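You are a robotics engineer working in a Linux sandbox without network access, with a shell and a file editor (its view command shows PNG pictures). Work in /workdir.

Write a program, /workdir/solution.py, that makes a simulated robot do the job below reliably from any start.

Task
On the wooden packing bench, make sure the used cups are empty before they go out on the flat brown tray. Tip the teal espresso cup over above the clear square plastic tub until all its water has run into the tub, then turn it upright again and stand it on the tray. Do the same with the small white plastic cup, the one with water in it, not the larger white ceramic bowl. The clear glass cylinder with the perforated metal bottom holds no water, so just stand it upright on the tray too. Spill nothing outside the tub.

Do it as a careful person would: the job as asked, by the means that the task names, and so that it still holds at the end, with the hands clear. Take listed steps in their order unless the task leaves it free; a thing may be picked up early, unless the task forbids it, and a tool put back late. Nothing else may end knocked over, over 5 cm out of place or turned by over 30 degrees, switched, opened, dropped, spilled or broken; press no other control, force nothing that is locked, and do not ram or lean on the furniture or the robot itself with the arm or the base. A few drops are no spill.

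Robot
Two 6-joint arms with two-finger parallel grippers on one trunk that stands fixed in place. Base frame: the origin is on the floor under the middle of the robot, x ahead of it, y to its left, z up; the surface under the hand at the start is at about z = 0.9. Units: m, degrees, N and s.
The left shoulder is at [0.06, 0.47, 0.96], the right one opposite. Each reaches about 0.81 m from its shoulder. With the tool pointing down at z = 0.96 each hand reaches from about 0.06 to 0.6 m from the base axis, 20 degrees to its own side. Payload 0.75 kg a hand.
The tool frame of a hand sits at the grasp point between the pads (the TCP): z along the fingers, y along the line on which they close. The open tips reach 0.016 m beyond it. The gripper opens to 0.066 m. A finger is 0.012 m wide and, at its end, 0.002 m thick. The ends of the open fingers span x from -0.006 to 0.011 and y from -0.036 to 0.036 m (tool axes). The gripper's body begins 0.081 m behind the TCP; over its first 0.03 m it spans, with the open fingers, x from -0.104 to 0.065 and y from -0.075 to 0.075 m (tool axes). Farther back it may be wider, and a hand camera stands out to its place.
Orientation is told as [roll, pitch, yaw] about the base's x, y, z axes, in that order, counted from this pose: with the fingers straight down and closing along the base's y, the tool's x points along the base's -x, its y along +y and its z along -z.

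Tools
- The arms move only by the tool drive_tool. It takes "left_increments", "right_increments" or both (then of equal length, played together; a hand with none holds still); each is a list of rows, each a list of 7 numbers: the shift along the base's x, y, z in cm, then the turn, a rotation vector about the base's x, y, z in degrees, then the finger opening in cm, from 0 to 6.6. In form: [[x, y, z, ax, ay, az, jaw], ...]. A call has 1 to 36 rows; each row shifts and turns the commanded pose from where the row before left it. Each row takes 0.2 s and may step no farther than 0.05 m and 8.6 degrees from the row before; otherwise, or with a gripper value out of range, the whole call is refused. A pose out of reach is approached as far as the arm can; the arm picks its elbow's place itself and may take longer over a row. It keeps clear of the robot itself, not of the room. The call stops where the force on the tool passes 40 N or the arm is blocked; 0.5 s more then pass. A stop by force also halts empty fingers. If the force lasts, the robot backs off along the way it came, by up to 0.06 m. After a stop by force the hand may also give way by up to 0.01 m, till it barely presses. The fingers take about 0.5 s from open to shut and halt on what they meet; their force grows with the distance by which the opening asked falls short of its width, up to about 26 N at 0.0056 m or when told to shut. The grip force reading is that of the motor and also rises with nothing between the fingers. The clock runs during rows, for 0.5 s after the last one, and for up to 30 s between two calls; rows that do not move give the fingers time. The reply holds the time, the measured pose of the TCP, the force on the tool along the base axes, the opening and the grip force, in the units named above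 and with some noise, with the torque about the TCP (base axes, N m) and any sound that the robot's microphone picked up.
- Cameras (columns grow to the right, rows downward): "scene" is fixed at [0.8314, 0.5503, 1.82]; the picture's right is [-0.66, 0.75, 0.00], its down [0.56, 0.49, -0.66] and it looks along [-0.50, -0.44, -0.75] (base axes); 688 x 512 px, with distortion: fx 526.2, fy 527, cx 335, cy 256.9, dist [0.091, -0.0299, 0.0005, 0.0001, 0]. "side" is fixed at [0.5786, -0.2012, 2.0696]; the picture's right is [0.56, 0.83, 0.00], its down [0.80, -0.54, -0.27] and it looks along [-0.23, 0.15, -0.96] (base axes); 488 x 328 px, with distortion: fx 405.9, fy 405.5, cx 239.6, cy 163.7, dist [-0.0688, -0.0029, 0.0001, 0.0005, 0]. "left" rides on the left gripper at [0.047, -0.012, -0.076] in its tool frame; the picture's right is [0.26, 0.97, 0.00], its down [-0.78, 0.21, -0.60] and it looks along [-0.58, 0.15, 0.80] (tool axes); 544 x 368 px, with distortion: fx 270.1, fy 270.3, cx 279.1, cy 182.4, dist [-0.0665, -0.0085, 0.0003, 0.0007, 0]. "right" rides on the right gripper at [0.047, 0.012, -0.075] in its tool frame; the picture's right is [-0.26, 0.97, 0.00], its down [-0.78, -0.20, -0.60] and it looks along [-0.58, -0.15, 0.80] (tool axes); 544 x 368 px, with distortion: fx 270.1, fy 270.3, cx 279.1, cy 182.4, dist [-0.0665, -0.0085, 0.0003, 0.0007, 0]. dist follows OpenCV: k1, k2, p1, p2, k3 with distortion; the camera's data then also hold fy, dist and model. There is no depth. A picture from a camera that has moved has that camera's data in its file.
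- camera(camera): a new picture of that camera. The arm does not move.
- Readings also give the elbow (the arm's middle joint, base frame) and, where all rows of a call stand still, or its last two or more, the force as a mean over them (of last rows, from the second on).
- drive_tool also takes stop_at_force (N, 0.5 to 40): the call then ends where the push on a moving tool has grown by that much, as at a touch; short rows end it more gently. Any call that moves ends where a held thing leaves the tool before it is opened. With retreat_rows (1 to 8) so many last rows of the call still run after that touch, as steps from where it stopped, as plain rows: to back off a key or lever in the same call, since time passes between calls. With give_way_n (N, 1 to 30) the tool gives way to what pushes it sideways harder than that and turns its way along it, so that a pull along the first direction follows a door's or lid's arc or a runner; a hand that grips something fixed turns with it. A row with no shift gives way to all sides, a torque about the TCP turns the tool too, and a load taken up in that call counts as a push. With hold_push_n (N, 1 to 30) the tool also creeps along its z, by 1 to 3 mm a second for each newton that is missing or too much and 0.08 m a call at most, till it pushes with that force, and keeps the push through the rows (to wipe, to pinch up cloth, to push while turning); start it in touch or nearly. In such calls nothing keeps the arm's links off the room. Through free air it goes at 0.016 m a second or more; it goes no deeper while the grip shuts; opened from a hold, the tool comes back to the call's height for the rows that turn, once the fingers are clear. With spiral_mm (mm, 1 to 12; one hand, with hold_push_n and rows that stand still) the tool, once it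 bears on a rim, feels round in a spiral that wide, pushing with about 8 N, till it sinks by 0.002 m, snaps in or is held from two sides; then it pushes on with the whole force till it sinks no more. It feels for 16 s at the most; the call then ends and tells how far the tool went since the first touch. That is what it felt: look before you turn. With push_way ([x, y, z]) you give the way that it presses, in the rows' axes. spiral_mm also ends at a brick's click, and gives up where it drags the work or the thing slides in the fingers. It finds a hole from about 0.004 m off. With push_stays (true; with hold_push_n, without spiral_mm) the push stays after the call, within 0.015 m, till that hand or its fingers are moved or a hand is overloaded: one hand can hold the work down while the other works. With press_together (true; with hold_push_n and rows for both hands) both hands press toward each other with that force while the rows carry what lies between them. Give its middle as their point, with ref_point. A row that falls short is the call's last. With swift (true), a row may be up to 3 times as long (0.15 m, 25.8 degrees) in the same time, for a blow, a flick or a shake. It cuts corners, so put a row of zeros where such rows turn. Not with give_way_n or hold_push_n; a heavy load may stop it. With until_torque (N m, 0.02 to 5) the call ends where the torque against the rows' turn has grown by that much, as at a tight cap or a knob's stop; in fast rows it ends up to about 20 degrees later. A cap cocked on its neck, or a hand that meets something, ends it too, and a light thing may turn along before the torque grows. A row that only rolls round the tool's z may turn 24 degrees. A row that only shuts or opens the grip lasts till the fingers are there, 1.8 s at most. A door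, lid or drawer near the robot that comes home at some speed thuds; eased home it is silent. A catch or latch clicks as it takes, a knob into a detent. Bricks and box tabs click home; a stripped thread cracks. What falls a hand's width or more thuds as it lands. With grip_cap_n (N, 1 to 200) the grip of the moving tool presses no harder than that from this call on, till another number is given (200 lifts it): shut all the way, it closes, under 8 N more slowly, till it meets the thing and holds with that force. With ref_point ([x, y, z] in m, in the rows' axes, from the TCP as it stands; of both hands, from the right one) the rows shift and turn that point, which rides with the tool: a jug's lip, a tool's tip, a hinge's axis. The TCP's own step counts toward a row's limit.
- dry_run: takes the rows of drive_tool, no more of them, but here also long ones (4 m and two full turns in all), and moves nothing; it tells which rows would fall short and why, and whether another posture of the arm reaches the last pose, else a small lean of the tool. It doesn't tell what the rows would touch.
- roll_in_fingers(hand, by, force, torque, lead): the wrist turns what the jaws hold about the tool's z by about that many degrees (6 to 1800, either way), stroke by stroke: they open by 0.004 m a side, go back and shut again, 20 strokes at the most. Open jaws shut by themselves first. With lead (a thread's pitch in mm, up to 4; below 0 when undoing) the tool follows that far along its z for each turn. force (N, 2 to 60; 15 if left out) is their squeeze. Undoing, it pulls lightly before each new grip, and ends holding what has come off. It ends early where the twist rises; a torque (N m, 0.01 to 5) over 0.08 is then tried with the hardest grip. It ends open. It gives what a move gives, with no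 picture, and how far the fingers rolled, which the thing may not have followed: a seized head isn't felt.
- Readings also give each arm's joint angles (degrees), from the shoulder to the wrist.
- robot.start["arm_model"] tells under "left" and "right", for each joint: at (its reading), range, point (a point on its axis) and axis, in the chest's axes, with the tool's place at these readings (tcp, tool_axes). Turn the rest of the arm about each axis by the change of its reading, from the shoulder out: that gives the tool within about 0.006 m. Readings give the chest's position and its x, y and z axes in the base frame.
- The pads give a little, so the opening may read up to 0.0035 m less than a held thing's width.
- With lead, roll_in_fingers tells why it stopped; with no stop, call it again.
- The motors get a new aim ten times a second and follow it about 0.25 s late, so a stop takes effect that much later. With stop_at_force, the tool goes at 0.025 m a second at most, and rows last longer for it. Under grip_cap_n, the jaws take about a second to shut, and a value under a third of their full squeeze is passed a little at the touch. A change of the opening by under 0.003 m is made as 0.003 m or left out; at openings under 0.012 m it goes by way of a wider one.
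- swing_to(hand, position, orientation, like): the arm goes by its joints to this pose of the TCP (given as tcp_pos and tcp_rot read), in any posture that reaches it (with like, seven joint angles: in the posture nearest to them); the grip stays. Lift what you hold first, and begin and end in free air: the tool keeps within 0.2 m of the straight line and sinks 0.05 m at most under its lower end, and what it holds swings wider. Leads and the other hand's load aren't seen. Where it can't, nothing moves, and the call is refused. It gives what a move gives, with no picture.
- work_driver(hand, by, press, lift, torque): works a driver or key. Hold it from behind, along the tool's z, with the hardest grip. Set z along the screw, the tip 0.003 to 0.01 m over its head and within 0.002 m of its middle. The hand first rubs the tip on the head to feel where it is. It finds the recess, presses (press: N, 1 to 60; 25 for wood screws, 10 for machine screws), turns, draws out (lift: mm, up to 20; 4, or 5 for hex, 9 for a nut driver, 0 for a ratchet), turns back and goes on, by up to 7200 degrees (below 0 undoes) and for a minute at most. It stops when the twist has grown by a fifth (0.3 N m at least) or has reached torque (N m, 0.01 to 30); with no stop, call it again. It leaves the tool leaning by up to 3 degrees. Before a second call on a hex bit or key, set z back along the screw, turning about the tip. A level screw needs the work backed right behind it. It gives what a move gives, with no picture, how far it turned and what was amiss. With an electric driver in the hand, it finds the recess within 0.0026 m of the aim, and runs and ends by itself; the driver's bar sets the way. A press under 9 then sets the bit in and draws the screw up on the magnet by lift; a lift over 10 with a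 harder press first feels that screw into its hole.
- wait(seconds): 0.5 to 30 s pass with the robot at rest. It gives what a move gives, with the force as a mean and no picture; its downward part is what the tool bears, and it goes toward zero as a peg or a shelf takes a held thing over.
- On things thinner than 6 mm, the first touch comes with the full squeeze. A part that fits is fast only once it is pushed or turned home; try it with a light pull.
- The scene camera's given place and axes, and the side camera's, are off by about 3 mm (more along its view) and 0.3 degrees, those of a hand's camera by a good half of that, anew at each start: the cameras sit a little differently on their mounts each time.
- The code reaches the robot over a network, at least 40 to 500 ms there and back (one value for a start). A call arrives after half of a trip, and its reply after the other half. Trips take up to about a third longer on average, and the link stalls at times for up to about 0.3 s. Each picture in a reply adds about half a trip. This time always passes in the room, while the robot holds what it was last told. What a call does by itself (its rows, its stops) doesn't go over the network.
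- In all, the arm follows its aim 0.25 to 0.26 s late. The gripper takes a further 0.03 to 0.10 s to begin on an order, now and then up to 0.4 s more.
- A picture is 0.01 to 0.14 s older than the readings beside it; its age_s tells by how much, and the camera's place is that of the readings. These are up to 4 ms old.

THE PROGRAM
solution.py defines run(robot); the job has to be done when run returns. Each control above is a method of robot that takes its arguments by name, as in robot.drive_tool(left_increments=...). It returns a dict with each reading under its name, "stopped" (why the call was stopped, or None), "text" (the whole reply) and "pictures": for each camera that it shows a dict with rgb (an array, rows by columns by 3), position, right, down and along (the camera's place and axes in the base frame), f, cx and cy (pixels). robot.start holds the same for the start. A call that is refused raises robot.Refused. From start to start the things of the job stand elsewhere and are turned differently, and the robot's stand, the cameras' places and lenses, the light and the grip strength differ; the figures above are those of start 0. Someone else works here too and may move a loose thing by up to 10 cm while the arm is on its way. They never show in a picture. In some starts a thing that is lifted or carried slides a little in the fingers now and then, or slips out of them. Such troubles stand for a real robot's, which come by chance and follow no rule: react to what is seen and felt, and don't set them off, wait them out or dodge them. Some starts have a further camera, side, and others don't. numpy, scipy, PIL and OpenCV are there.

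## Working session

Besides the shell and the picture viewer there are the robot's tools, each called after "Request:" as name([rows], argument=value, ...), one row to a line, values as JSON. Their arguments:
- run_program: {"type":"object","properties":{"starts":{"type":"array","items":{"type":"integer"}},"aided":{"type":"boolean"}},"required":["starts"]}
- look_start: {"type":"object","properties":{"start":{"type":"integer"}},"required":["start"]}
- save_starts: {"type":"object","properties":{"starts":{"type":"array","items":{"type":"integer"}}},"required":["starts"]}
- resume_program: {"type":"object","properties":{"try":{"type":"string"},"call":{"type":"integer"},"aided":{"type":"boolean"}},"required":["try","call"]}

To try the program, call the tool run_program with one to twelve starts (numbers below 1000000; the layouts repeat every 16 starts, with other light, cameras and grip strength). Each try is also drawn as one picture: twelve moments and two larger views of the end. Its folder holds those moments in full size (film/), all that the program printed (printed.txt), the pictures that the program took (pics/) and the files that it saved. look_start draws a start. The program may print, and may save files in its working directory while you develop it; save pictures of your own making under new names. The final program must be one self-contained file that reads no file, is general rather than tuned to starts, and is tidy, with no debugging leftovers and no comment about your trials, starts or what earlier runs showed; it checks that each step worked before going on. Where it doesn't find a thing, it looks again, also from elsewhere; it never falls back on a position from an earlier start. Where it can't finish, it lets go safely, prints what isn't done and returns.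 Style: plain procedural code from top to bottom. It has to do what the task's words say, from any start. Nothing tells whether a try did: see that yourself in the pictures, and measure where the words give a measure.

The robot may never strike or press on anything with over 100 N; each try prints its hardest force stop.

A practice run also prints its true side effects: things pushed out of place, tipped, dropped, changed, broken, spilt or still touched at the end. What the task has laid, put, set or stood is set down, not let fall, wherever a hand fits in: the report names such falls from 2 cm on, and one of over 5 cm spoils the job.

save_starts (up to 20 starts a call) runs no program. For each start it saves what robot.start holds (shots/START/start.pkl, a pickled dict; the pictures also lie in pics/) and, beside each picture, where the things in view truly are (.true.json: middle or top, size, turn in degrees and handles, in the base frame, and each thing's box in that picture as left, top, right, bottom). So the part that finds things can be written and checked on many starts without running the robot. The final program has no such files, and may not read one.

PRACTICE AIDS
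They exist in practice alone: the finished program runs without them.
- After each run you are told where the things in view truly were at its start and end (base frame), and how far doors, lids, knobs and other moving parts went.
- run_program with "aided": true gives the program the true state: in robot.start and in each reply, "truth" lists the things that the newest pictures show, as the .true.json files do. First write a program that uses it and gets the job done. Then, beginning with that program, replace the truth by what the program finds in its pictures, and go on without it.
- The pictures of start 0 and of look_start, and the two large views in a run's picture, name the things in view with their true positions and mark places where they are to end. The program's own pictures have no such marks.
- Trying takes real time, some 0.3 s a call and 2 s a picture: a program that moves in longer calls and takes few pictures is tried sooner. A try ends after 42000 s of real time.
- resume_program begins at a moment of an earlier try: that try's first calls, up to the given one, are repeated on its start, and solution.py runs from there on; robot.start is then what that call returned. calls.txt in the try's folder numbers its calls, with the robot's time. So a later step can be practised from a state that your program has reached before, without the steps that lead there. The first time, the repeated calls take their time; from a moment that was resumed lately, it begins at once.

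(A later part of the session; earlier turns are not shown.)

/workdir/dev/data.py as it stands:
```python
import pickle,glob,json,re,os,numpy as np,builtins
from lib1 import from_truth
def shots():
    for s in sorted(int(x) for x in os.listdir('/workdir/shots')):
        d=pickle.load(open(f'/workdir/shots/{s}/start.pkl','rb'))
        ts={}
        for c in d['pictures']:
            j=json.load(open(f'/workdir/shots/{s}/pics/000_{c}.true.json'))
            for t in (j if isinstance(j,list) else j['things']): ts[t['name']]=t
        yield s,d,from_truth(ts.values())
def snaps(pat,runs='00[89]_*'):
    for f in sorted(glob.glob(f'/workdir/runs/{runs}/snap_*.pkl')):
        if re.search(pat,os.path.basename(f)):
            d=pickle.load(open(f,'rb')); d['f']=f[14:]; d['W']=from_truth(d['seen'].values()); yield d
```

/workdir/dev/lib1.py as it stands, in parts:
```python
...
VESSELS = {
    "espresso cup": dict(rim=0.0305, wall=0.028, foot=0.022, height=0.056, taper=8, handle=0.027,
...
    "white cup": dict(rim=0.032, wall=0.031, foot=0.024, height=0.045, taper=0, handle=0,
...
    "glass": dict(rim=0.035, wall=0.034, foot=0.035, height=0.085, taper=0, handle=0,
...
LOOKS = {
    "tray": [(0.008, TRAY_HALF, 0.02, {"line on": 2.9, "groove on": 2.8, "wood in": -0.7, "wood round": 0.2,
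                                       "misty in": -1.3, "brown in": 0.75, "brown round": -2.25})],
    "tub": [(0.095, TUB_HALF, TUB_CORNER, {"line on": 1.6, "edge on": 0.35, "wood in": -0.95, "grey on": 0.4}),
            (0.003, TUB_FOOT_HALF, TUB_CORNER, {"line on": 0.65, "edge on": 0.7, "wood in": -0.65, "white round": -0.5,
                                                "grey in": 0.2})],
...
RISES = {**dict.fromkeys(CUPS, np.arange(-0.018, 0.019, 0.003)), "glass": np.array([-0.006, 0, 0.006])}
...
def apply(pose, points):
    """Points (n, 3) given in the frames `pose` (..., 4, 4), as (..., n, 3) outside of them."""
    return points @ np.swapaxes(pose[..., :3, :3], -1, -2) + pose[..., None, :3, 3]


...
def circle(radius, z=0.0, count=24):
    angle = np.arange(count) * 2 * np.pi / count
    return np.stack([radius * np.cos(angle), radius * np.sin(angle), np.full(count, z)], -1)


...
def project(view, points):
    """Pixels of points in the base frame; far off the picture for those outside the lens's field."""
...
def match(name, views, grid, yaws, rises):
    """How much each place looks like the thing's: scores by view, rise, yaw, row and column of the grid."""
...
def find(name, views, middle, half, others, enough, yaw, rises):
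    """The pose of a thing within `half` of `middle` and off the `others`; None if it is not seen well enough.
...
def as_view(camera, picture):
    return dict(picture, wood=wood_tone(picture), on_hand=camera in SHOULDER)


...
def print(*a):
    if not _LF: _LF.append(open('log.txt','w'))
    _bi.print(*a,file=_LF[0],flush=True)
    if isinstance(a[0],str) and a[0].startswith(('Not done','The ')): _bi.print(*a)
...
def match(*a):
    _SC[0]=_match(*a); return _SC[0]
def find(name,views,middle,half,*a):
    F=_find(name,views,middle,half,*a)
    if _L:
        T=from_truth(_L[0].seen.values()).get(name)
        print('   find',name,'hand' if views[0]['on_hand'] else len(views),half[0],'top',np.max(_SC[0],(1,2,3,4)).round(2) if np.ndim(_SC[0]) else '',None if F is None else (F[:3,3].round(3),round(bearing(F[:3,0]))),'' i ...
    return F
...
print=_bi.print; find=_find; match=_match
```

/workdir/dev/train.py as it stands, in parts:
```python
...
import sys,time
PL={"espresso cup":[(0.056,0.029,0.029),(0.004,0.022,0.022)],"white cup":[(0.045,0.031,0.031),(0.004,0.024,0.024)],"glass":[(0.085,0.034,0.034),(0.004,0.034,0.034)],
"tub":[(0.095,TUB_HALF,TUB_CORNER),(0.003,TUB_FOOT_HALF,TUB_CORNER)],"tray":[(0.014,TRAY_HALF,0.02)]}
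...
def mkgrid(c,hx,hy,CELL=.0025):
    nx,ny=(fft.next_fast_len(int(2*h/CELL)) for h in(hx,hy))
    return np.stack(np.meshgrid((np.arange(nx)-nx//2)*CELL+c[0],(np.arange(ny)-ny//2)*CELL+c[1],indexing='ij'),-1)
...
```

```bash
cd /workdir/dev && cat > zs.py <<'E'
from train import *
ims=[]
for n in sys.argv[1].split(','):
  n={'e':'espresso cup','w':'white cup','g':'glass'}[n]
  for d in list(snaps(('left' if n=='glass' else 'right')+'_'+n[:3]+'-'+(sys.argv[3] if len(sys.argv)>3 else 'closein.pkl'),sys.argv[2])):
    v=as_view(d['cam'],d['pic']); P=d['W'][n]
    F=find(n,[v],P[:2,3],(.035,.035),{},.66,0,RISES[n])
    im=np.ascontiguousarray(v['rgb'][...,::-1])
    if F is None: print(d['f'],'none'); F=P
    sc=match(n,[v],mkgrid(P[:2,3],.09,.09),np.zeros(1),RISES[n])[0,:,0,20:-20,20:-20].max((1,2))
    print(d['f'][9:12],n[:3],((F-P)[:3,3]*1e3).round(),sc.round(2))
    u,w=project(v,F[:3,3]-[0,0,.018]); S=170 if n!='glass' else 240; k=310/S
    im=cv2.resize(cv2.getRectSubPix(im,(S,S),(float(u),float(w))),(310,310),interpolation=cv2.INTER_CUBIC)
    for c in (circle(LOOKS[n][0][1],0,30),circle(LOOKS[n][1][1],-VESSELS[n]['height']+.004,30)):
        for x,y in zip(*project(v,apply(F,c))): cv2.circle(im,(int((x-u)*k+155),int((y-w)*k+155)),1,(0,255,0),-1)
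    im=im[::-1,::-1].copy(); cv2.putText(im,d['f'][9:12]+' %.0f'%((F-P)[2,3]*1e3),(4,16),0,.55,(0,255,255),2); ims.append(im)
while len(ims)%6: ims.append(0*ims[0])
cv2.imwrite('m1.png',np.vstack([np.hstack(ims[i:i+6]) for i in range(0,len(ims),6)]))
E
python3 zs.py e,w '014*'
```

```text
100 esp [ -5.  10. -12.] [1.42 1.48 1.56 1.52 1.46 1.31 1.16 1.   0.86 0.76 0.69 0.63 0.58]
101 esp [0. 2. 3.] [1.41 1.43 1.48 1.52 1.56 1.68 1.83 1.87 1.73 1.57 1.32 1.13 0.97]
102 esp [-8. -2. -3.] [1.58 1.66 1.8  1.89 1.89 1.91 1.65 1.37 1.17 0.97 0.83 0.78 0.69]
103 esp [ 0. -5.  9.] [1.35 1.36 1.4  1.43 1.46 1.52 1.58 1.72 1.89 1.95 1.74 1.43 1.19]
104 esp [5. 0. 0.] [1.36 1.36 1.38 1.42 1.49 1.62 1.75 1.73 1.6  1.39 1.13 0.94 0.82]
105 esp [ -3. -10.  -6.] [1.55 1.55 1.63 1.72 1.8  1.75 1.53 1.36 1.19 1.04 0.93 0.79 0.73]
106 esp [8. 0. 6.] [1.41 1.42 1.41 1.44 1.5  1.54 1.66 1.8  1.88 1.85 1.6  1.34 1.05]
107 esp [-8.  5.  0.] [1.48 1.5  1.54 1.59 1.62 1.69 1.75 1.74 1.57 1.38 1.21 1.06 0.93]
96/ esp [ 3. -3. -3.] [1.38 1.42 1.45 1.56 1.67 1.72 1.64 1.44 1.21 1.06 0.9  0.81 0.75]
97/ esp [ 0. -5.  3.] [1.34 1.36 1.39 1.44 1.52 1.62 1.76 1.84 1.83 1.64 1.39 1.13 0.91]
98/ esp [-2. -5. -9.] [1.76 1.85 1.98 2.04 2.   1.87 1.65 1.37 1.2  1.03 0.92 0.81 0.75]
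99/ esp [-3.  0.  6.] [1.06 1.07 1.09 1.11 1.16 1.22 1.31 1.45 1.51 1.49 1.28 1.13 0.96]
100 whi [  0.   3. -18.] [1.5  1.39 1.26 1.12 1.04 0.95 0.89 0.84 0.78 0.74 0.69 0.65 0.6 ]
101 whi [ 0.  0. -6.] [1.2  1.28 1.37 1.44 1.52 1.5  1.43 1.3  1.18 1.1  1.04 0.98 0.92]
102 whi [ 8. -3. -3.] [1.13 1.2  1.28 1.34 1.39 1.47 1.47 1.42 1.33 1.21 1.13 1.05 0.98]
103 whi [ 8.  3. -3.] [1.37 1.4  1.45 1.48 1.52 1.56 1.52 1.45 1.3  1.17 1.1  1.03 0.95]
104 whi [ 8.  5. -9.] [1.17 1.23 1.28 1.32 1.32 1.28 1.2  1.08 1.   0.94 0.89 0.84 0.8 ]
105 whi [  7.   8. -12.] [1.67 1.72 1.73 1.64 1.59 1.43 1.28 1.19 1.11 1.05 0.99 0.94 0.89]
106 whi [ 5. -2. -6.] [1.25 1.29 1.34 1.38 1.39 1.35 1.28 1.17 1.11 1.05 1.   0.95 0.91]
107 whi [  5.  -3. -12.] [1.28 1.31 1.33 1.28 1.18 1.07 0.96 0.89 0.84 0.79 0.73 0.7  0.66]
107 whi [ 3.  5. -6.] [1.04 1.06 1.11 1.14 1.16 1.14 1.05 0.92 0.79 0.72 0.66 0.61 0.58]
96/ whi [ 5. -2. -3.] [1.1  1.15 1.22 1.29 1.37 1.4  1.33 1.23 1.13 1.05 0.99 0.93 0.87]
97/ whi [ 2.  0. -3.] [1.14 1.2  1.27 1.34 1.39 1.47 1.42 1.34 1.19 1.06 0.97 0.89 0.84]
98/ whi [  5.   0. -12.] [1.3  1.34 1.39 1.39 1.37 1.31 1.19 1.04 0.95 0.88 0.82 0.77 0.71]
99/ whi [-2.  0.  0.] [1.12 1.17 1.24 1.32 1.42 1.47 1.49 1.41 1.27 1.11 1.01 0.93 0.86]
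```

View /workdir/dev/m1.png

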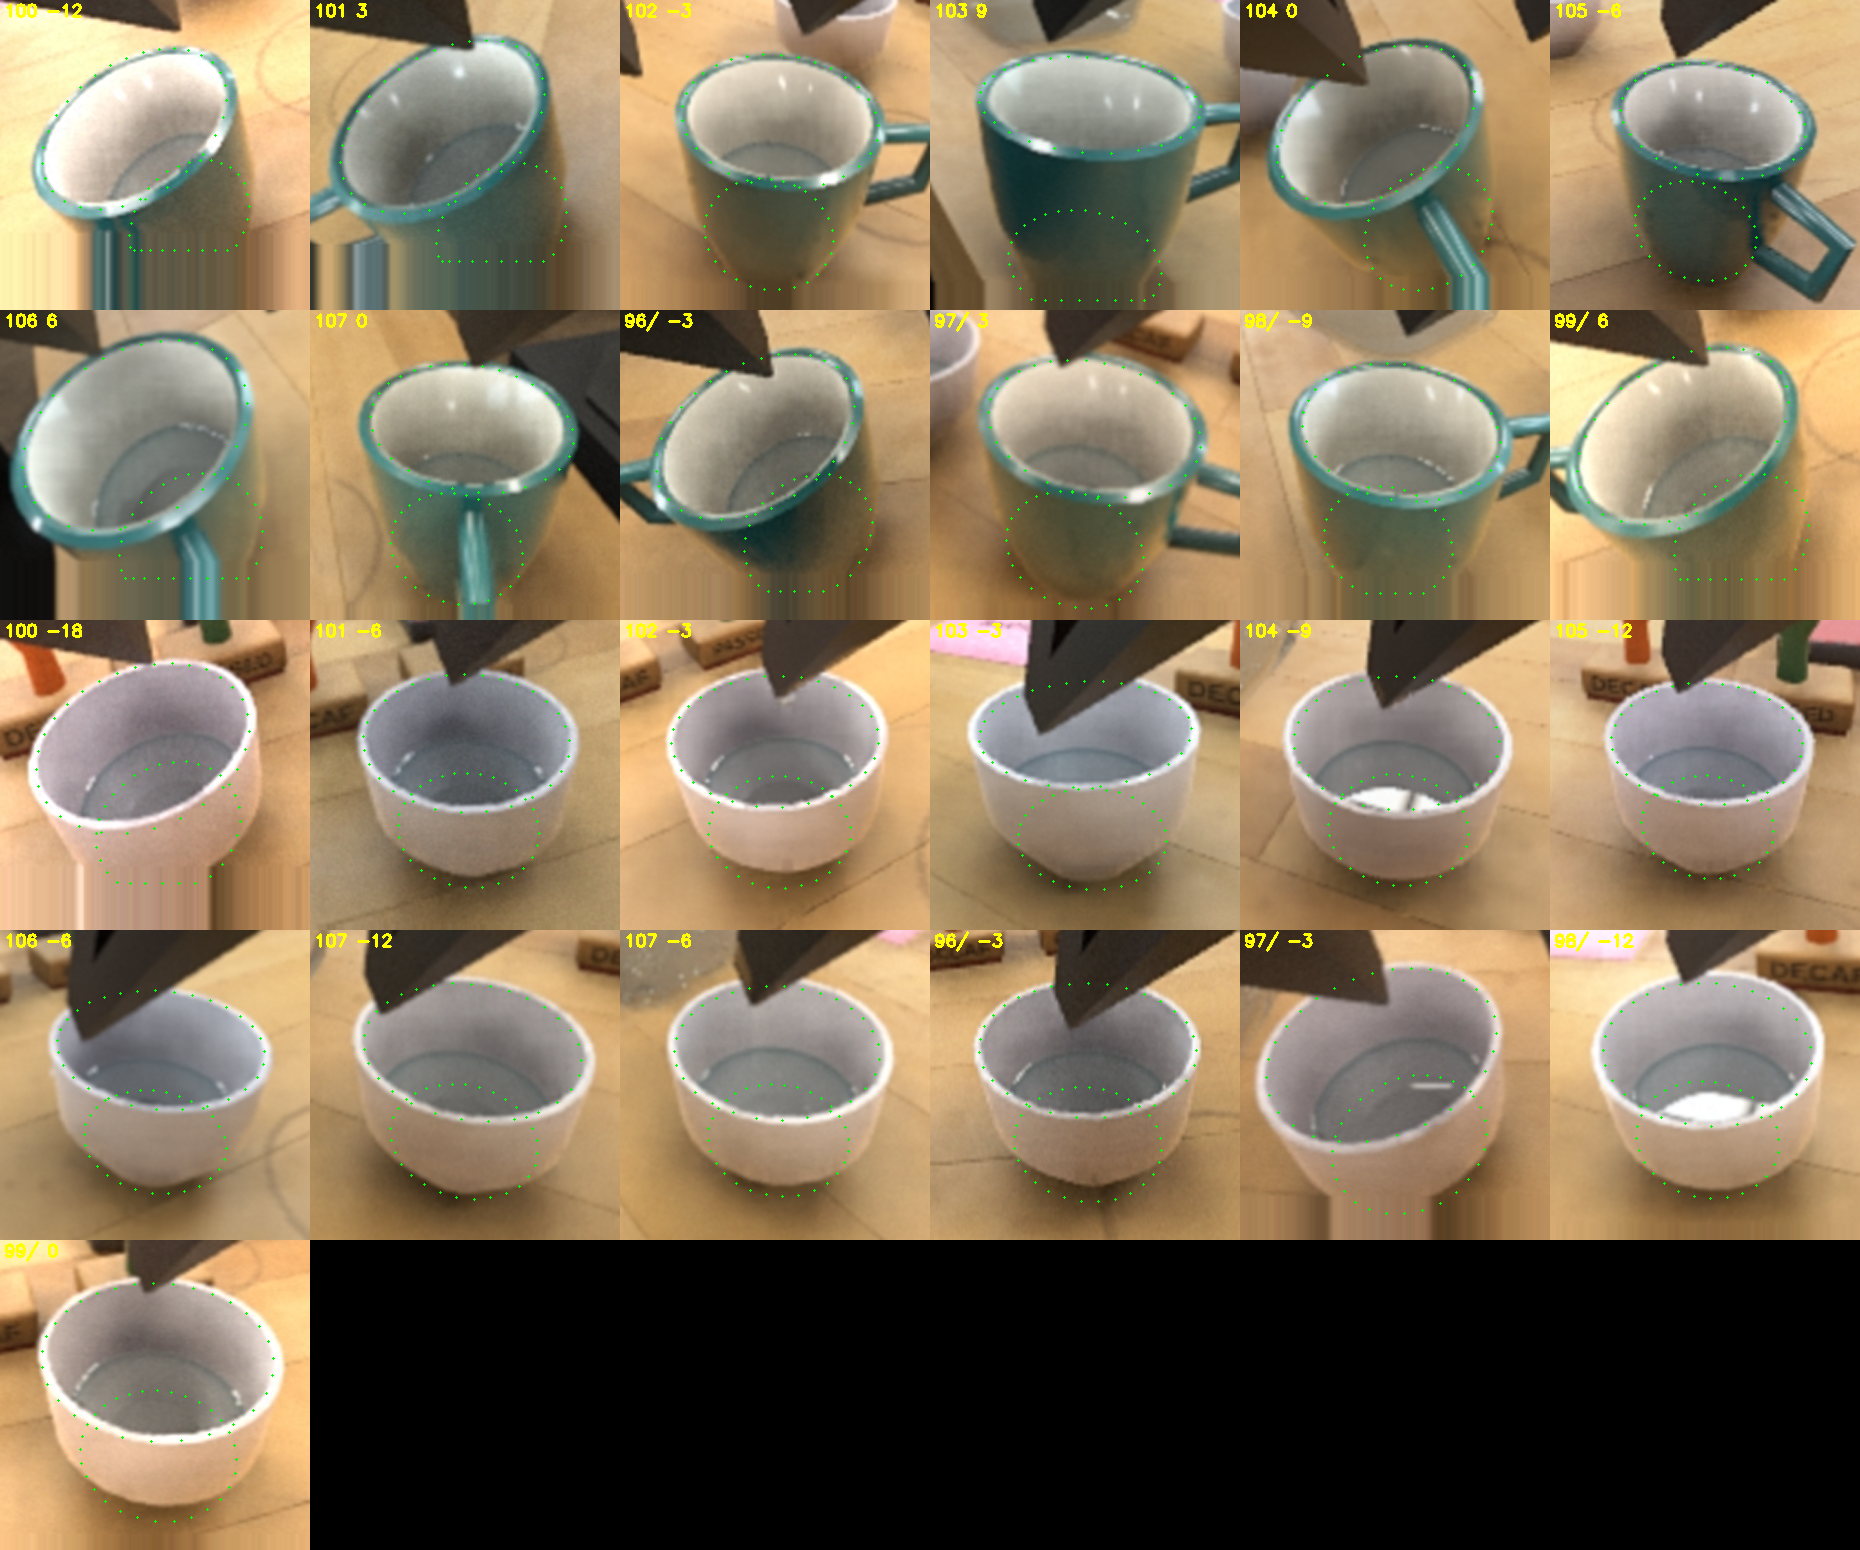

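```bash
cd /workdir/dev; cat p0_head.py p1_see.py
```

```text
"""Empty two cups into a tub, then stand them and a glass cylinder on a tray.

Poses are 4x4 matrices in the base frame (metres); angles are in degrees. A vessel's
pose sits at the middle of its rim with z along its axis; while it stands, x points
along its handle. The cups are too wide for the jaws, so every vessel is pinched by
its wall.
"""
from itertools import product

import cv2
import numpy as np
from scipy import fft, ndimage
from scipy.spatial.transform import Rotation, Slerp

X, Y, Z = 0, 1, 2
DOWN = np.diag([-1.0, 1.0, -1.0, 1.0])
SHOULDER = {"left": np.array([0.06, 0.47, 0.96]), "right": np.array([0.06, -0.47, 0.96])}
UPPER_ARM, FOREARM, HAND = 0.3058, 0.3, 0.1997

BENCH = 0.9
TUB_TOP, TUB_HALF, TUB_FOOT_HALF, TUB_CORNER = 0.995, 0.073, 0.053, 0.028
TRAY_HALF, TRAY_FLOOR, TRAY_TOP = np.array([0.135, 0.18]), 0.904, 0.916
# Radii, height, the wall's taper and the handle's length; how deep and at which slants the hand pinches
# the wall, and how far it opens for that.
VESSELS = {
    "espresso cup": dict(rim=0.0305, wall=0.028, foot=0.022, height=0.056, taper=8, handle=0.027,
                         depth=0.003, slants=(30, 37, 44), ajar=0.034),
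    "white cup": dict(rim=0.032, wall=0.031, foot=0.024, height=0.045, taper=0, handle=0,
                      depth=0.003, slants=(30, 37, 44), ajar=0.034),
    "glass": dict(rim=0.035, wall=0.034, foot=0.035, height=0.085, taper=0, handle=0,
                  depth=0.009, slants=(10, 30), ajar=0.042),
}
CUPS = ("espresso cup", "white cup")
HANDLE = np.array([(36, 0, -8), (44, 0, -8), (52, 0, -8), (51, 0, -15), (50, 0, -22), (48, 0, -29), (38, 0, -33)]) / 1000

# How each thing looks: its level outlines (height, half size, corner radius), each with the weights of
# colour layers inside, on and round it. A weighted sum of 1 is a sure sight; under FAINT it is none.
LOOKS = {
    "tray": [(0.008, TRAY_HALF, 0.02, {"line on": 2.9, "groove on": 2.8, "wood in": -0.7, "wood round": 0.2,
                                       "misty in": -1.3, "brown in": 0.75, "brown round": -2.25})],
    "tub": [(0.095, TUB_HALF, TUB_CORNER, {"line on": 1.6, "edge on": 0.35, "wood in": -0.95, "grey on": 0.4}),
            (0.003, TUB_FOOT_HALF, TUB_CORNER, {"line on": 0.65, "edge on": 0.7, "wood in": -0.65, "white round": -0.5,
                                                "grey in": 0.2})],
    "espresso cup": [(0.056, 0.029, 0.029, {"line on": 0.55, "teal on": 1.85, "teal in": -0.5, "white on": 0.35,
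                                            "white round": -0.25, "grey on": 0.45, "misty in": 0.25, "lilac in": -0.15}),
                     (0.004, 0.022, 0.022, {"line on": 0.1, "wood in": -0.4, "misty in": -0.55, "teal in": 0.25,
                                            "lilac in": -0.25})],
    "white cup": [(0.045, 0.031, 0.031, {"line on": 0.15, "white on": 0.9, "white in": -0.45, "white round": -0.25,
                                         "grey on": -0.8, "grey in": 0.75, "lilac in": 0.4, "lilac round": -0.3}),
                  (0.004, 0.024, 0.024, {"brown in": 0.5, "grey on": 0.15})],
    "glass": [(0.085, 0.034, 0.034, {"line on": 0.6}),
              (0.004, 0.034, 0.034, {"line on": 0.25, "edge on": 0.9, "white on": 0.65, "white in": 0.4, "white round": -1.45,
                                     "grey on": 0.55, "grey in": -1.05, "teal on": -1.0, "lilac in": -0.25, "wood in": -0.1})],
}
FAINT = 0.65
# The width of a grid cell and the yaws at which a thing is sought.
CELLS = {"tray": 0.005, "tub": 0.003, **dict.fromkeys(VESSELS, 0.0025)}
YAWS = {"tray": np.arange(-90, 90, 3), "tub": np.arange(-45, 45, 5), **dict.fromkeys(VESSELS, np.zeros(1))}

# The heights at which a vessel may seem to stand to a hand whose own height is read inexactly.
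RISES = {**dict.fromkeys(CUPS, np.arange(-0.018, 0.019, 0.003)), "glass": np.array([-0.006, 0, 0.006])}
# Where the left hand goes to look round: x, y, yaw. The right hand's places mirror these.
LOOKOUTS = [(0.31, 0.6, -45), (0.33, 0.33, -35), (0.33, 0.25, 45)]

# The cup's tilts in a pour and the height of its lip: above the tub at first, then inside it.
POUR_TILT = [0, 30, 48, 62, 75, 90, 108]
POUR_LIP_Z = [1.078, 0.99, 0.972, 0.966, 0.971, 0.984, 1.0]
TILTS = np.arange(POUR_TILT[0], POUR_TILT[-1] + 1, 2)
# Angles round the rim from the fingers to the lip, and how much higher each must be poured.
LIPS = {120: 0.0, 90: 0.011}
TOO_COSTLY = 40
# How far the soft arm hangs below its command.
SAG = 0.012


# ---------------------------------------------------------------- geometry

def shift(x=0.0, y=0.0, z=0.0):
    xyz = np.stack(np.broadcast_arrays(x, y, z), -1)
    out = np.tile(np.eye(4), xyz.shape[:-1] + (1, 1))
    out[..., :3, 3] = xyz
    return out


def turn(axis, degrees):
    angle = np.radians(degrees)
    out = np.tile(np.eye(4), np.shape(angle) + (1, 1))
    i, j = (axis + 1) % 3, (axis + 2) % 3
    out[..., i, i] = out[..., j, j] = np.cos(angle)
    out[..., j, i], out[..., i, j] = np.sin(angle), -np.sin(angle)
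    return out


def apply(pose, points):
    """Points (n, 3) given in the frames `pose` (..., 4, 4), as (..., n, 3) outside of them."""
    return points @ np.swapaxes(pose[..., :3, :3], -1, -2) + pose[..., None, :3, 3]


def local(pose, points):
    return (points - pose[:3, 3]) @ pose[:3, :3]


def circle(radius, z=0.0, count=24):
    angle = np.arange(count) * 2 * np.pi / count
    return np.stack([radius * np.cos(angle), radius * np.sin(angle), np.full(count, z)], -1)


def wrap(degrees):
    return (degrees + 180) % 360 - 180


def bearing(vector):
    return np.degrees(np.arctan2(vector[..., 1], vector[..., 0]))


def distance(pose, other):
    return np.linalg.norm(pose[:2, 3] - other[:2, 3])


def box_distance(xy, half, corner):
    """Signed distance from the outline of a rounded rectangle."""
    q = np.abs(xy) - half + corner
    return np.linalg.norm(np.maximum(q, 0), axis=-1) + np.minimum(q.max(-1), 0) - corner


# ---------------------------------------------------------------- seeing

def project(view, points):
    """Pixels of points in the base frame; far off the picture for those outside the lens's field."""
    ray = (points - view["position"]) @ np.array([view["right"], view["down"], view["along"]]).T
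    x, y = np.moveaxis(ray[..., :2] / np.maximum(ray[..., 2:], 1e-3), -1, 0)
    k1, k2, p1, p2, _ = view["dist"]
    r2 = np.minimum(x * x + y * y, 2.5)
    gain = 1 + r2 * (k1 + r2 * k2)
    column = view["f"] * (x * gain + 2 * p1 * x * y + p2 * (r2 + 2 * x * x)) + view["cx"]
    row = view["fy"] * (y * gain + 2 * p2 * x * y + p1 * (r2 + 2 * y * y)) + view["cy"]
    return np.clip(column, -9, 9999).astype(np.float32), np.clip(row, -9, 9999).astype(np.float32)


def ramp(values, low, high):
    return np.clip((values - low) / (high - low), 0, 1)


def tones(rgb):
    """Per pixel: blue over red, green over red, and brightness, all as logarithms."""
    red, green, blue = np.moveaxis(np.log(rgb.astype(np.float32) + 8), -1, 0)
    return np.stack([blue - red, green - red, np.maximum(red, green)], -1)


def wood_tone(picture):
    """The tones of the bare bench, which tell this picture's colour cast and exposure."""
    points = np.stack(np.meshgrid(np.arange(0.28, 0.8, 0.01), np.arange(-0.7, 0.7, 0.01), [BENCH]), -1)[:, :, 0]
    samples = tones(cv2.remap(picture["rgb"], *project(picture, points), cv2.INTER_NEAREST)).reshape(-1, 3)
    blue, green, bright = samples.T
    wooden = (blue < -0.25) & (green > 0.6 * blue) & (green < 0.2 * blue)
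    if wooden.sum() < 20:
        return np.float32([-0.55, -0.21, 5.4])
    wooden &= bright >= np.percentile(bright[wooden], 95) - 0.3
    return np.median(samples[wooden & (blue <= np.percentile(blue[wooden], 70))], 0)


def colours(view, points, cell):
    """How pale, teal and bright the picture is at these points, compared with the wood."""
    blur = 0.4 * cell * view["f"] / np.linalg.norm(points.mean((0, 1)) - view["position"])
    rgb = cv2.remap(cv2.GaussianBlur(view["rgb"], (0, 0), blur), *project(view, points), cv2.INTER_LINEAR)
    pale, green, bright = np.moveaxis(tones(rgb) - view["wood"].astype(np.float32), -1, 0)
    return pale, green - 0.4 * pale, bright


def layers(view, grid, z):
    """Colour and edge maps of the level plane at height z; zero where a dark arm or nothing is seen."""
    pale, teal, bright = colours(view, np.dstack([grid, np.full(grid.shape[:2], z)]), grid[1, 0, X] - grid[0, 0, X])
    lit = ramp(bright + 2 * np.maximum(teal - 0.1, 0), -1.05, -0.75)
    clear = cv2.erode(lit, np.ones((5, 5)))
    slopes = np.array([np.gradient(cv2.GaussianBlur(tone, (0, 0), 0.8)) for tone in (pale, teal, 0.5 * bright)])
    slope = slopes[:, 0] + 1j * slopes[:, 1]
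    power = cv2.GaussianBlur((np.abs(slope) ** 2).sum(0), (0, 0), 1)
    line = ndimage.gaussian_filter((slope**2).sum(0), 0.7) / (power + 0.012**2)
    white = lit * ramp(pale, 0.2, 0.4) * ramp(np.abs(teal), 0.16, 0.08)
    return {
        "line": line * clear,
        "edge": -slope[0] / (np.abs(slope[0]) + 0.02) * clear,
        "groove": ramp(cv2.morphologyEx(bright, cv2.MORPH_BLACKHAT, np.ones((5, 5))), 0.05, 0.5),
        "wood": lit * ramp(pale, 0.2, 0.08),
        "misty": lit * ramp(pale, 0.08, 0.2) * ramp(pale, 0.55, 0.4) * ramp(bright, -0.5, -0.25),
        "white": white,
        "grey": white * ramp(bright, -0.1, -0.35),
        "lilac": white * ramp(pale - 2 * teal, 0.45, 0.62) * ramp(bright, -0.75, -0.5),
        "teal": lit * ramp(teal, 0.01, 0.12) * ramp(pale, 0.15, 0.35),
        "brown": lit * ramp(teal + 0.2 * bright, -0.05, -0.11) * ramp(pale, 0.45, 0.3),
    }


def stencil(layer, region, away):
    """Weights that average a layer inside, on or round an outline, given the signed distance from it in cells."""
    if region == "in":
        weights = ramp(away, 0, -1.6)
    else:
        middle, outer, inner = (0, 1.7, 0.2) if region == "on" else (3.6, 2.4, 1.6)
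        weights = ramp(np.abs(away - middle), outer, inner)
    weights /= weights.sum((1, 2), keepdims=True)
    if layer in ("line", "edge"):
        across, along = np.gradient(away, axis=(1, 2))
        weights = weights * (across + 1j * along) ** (2 if layer == "line" else 1)
    return weights


def match(name, views, grid, yaws, rises):
    """How much each place looks like the thing's: scores by view, rise, yaw, row and column of the grid."""
    cell = CELLS[name]
    rows, columns = (fft.fftfreq(size, 1 / (size * cell)) for size in grid.shape[:2])
    offsets = ((rows[:, None] + 1j * columns) * np.exp(-1j * np.radians(yaws))[:, None, None]).astype(np.complex64)
    scores = np.zeros((len(views), len(rises), *offsets.shape), np.float32)
    for level, (height, half, corner, weights) in enumerate(LOOKS[name]):
        away = box_distance(offsets[..., None].view(np.float32), np.float32(half), corner) / cell
        filters = {}
        for term, weight in weights.items():
            layer, region = term.split()
            filters[layer] = filters.get(layer, 0) + weight * stencil(layer, region, away)
        filters = {layer: fft.fft2(image).conj() for layer, image in filters.items()}
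        for (i, view), (j, rise) in product(enumerate(views), enumerate(rises)):
            maps = layers(view, grid, BENCH + height + rise)
            response = fft.ifft2(sum(fft.fft2(maps[layer]) * filters[layer] for layer in filters)).real
            # A hand camera's axes are read inexactly, so a foot may appear a little beside its rim.
            slack = 7 if level and view["on_hand"] else 1
            scores[i, j] += ndimage.maximum_filter(response, (1, slack, slack))
    return scores


def handle_votes(view, rim):
    """For every 5 degrees round the espresso cup, how much of a teal handle shows there."""
    points = apply(shift(*rim) @ turn(Z, np.arange(0, 360, 5)), HANDLE)
    body = rim + np.vstack([circle(0.034), circle(0.031, -0.03), circle(0.023, -0.056)])
    hull = cv2.convexHull(np.stack(project(view, body), -1).round().astype(np.int32))
    hidden = cv2.fillConvexPoly(np.zeros(view["rgb"].shape[:2], np.uint8), hull, 1)
    pale, teal, bright = colours(view, points, 0.002)
    shown = (cv2.remap(hidden, *project(view, points), cv2.INTER_NEAREST) == 0) & (bright + 3 * teal > -1.2)
    return (shown * (ramp(teal, 0, 0.12) * ramp(pale, 0.1, 0.3) - 0.15)).sum(1)


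def find(name, views, middle, half, others, enough, yaw, rises):
    """The pose of a thing within `half` of `middle` and off the `others`; None if it is not seen well enough.

    `yaw` is how it is thought to be turned, or None; `rises` are the heights at which it may seem to stand.
    """
    yaws = YAWS[name]
    if yaw is not None:
        yaws = yaw + yaws[np.abs(yaws) <= 10]
    cell, margin = CELLS[name], np.max(LOOKS[name][0][1]) + 0.02
    sizes = [fft.next_fast_len(int(2 * (extent + margin) / cell)) for extent in half]
    grid = np.stack(np.meshgrid(*((np.arange(size) - size // 2) * cell for size in sizes), indexing="ij"), -1)
    free = (np.abs(grid) <= half).all(-1)
    grid += middle
    for other, pose in others.items():
        if other != "tray" and name != "tray":
            free &= np.linalg.norm(grid - pose[:2, 3], axis=-1) > (0.07 if "tub" in (name, other) else 0.045)
    scores = match(name, views, grid, yaws, rises) * free
    excess = np.maximum(scores.max((1, 2)) - FAINT, 0)
    spread = int(0.02 / cell) | 1
    evidence = ndimage.maximum_filter(excess, (1, spread, spread)).sum(0)
    if evidence.max() < enough - FAINT:
        return None
    near = np.linalg.norm(grid - grid[np.unravel_index(evidence.argmax(), sizes)], axis=-1) < 0.025
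    sights = []
    for view, score in zip(views, scores * near):
        rise, turned, row, column = np.unravel_index(score.argmax(), score.shape)
        place = np.array([*grid[row, column], BENCH + rises[rise] + VESSELS.get(name, {}).get("height", 0)])
        if score.max() > FAINT:
            sights.append((score.max() - FAINT, yaws[turned], place, view))
    weights, yaws, places, views = zip(*sights)
    best = yaws[np.argmax(weights)]
    if name == "espresso cup":
        votes = ndimage.gaussian_filter1d(sum(map(handle_votes, views, places)), 1, mode="wrap")
        best = 5 * votes.argmax() if yaw is None or votes.max() > 0.5 else yaw
    return shift(*np.average(places, 0, weights)) @ turn(Z, best)


def as_view(camera, picture):
    return dict(picture, wood=wood_tone(picture), on_hand=camera in SHOULDER)
```

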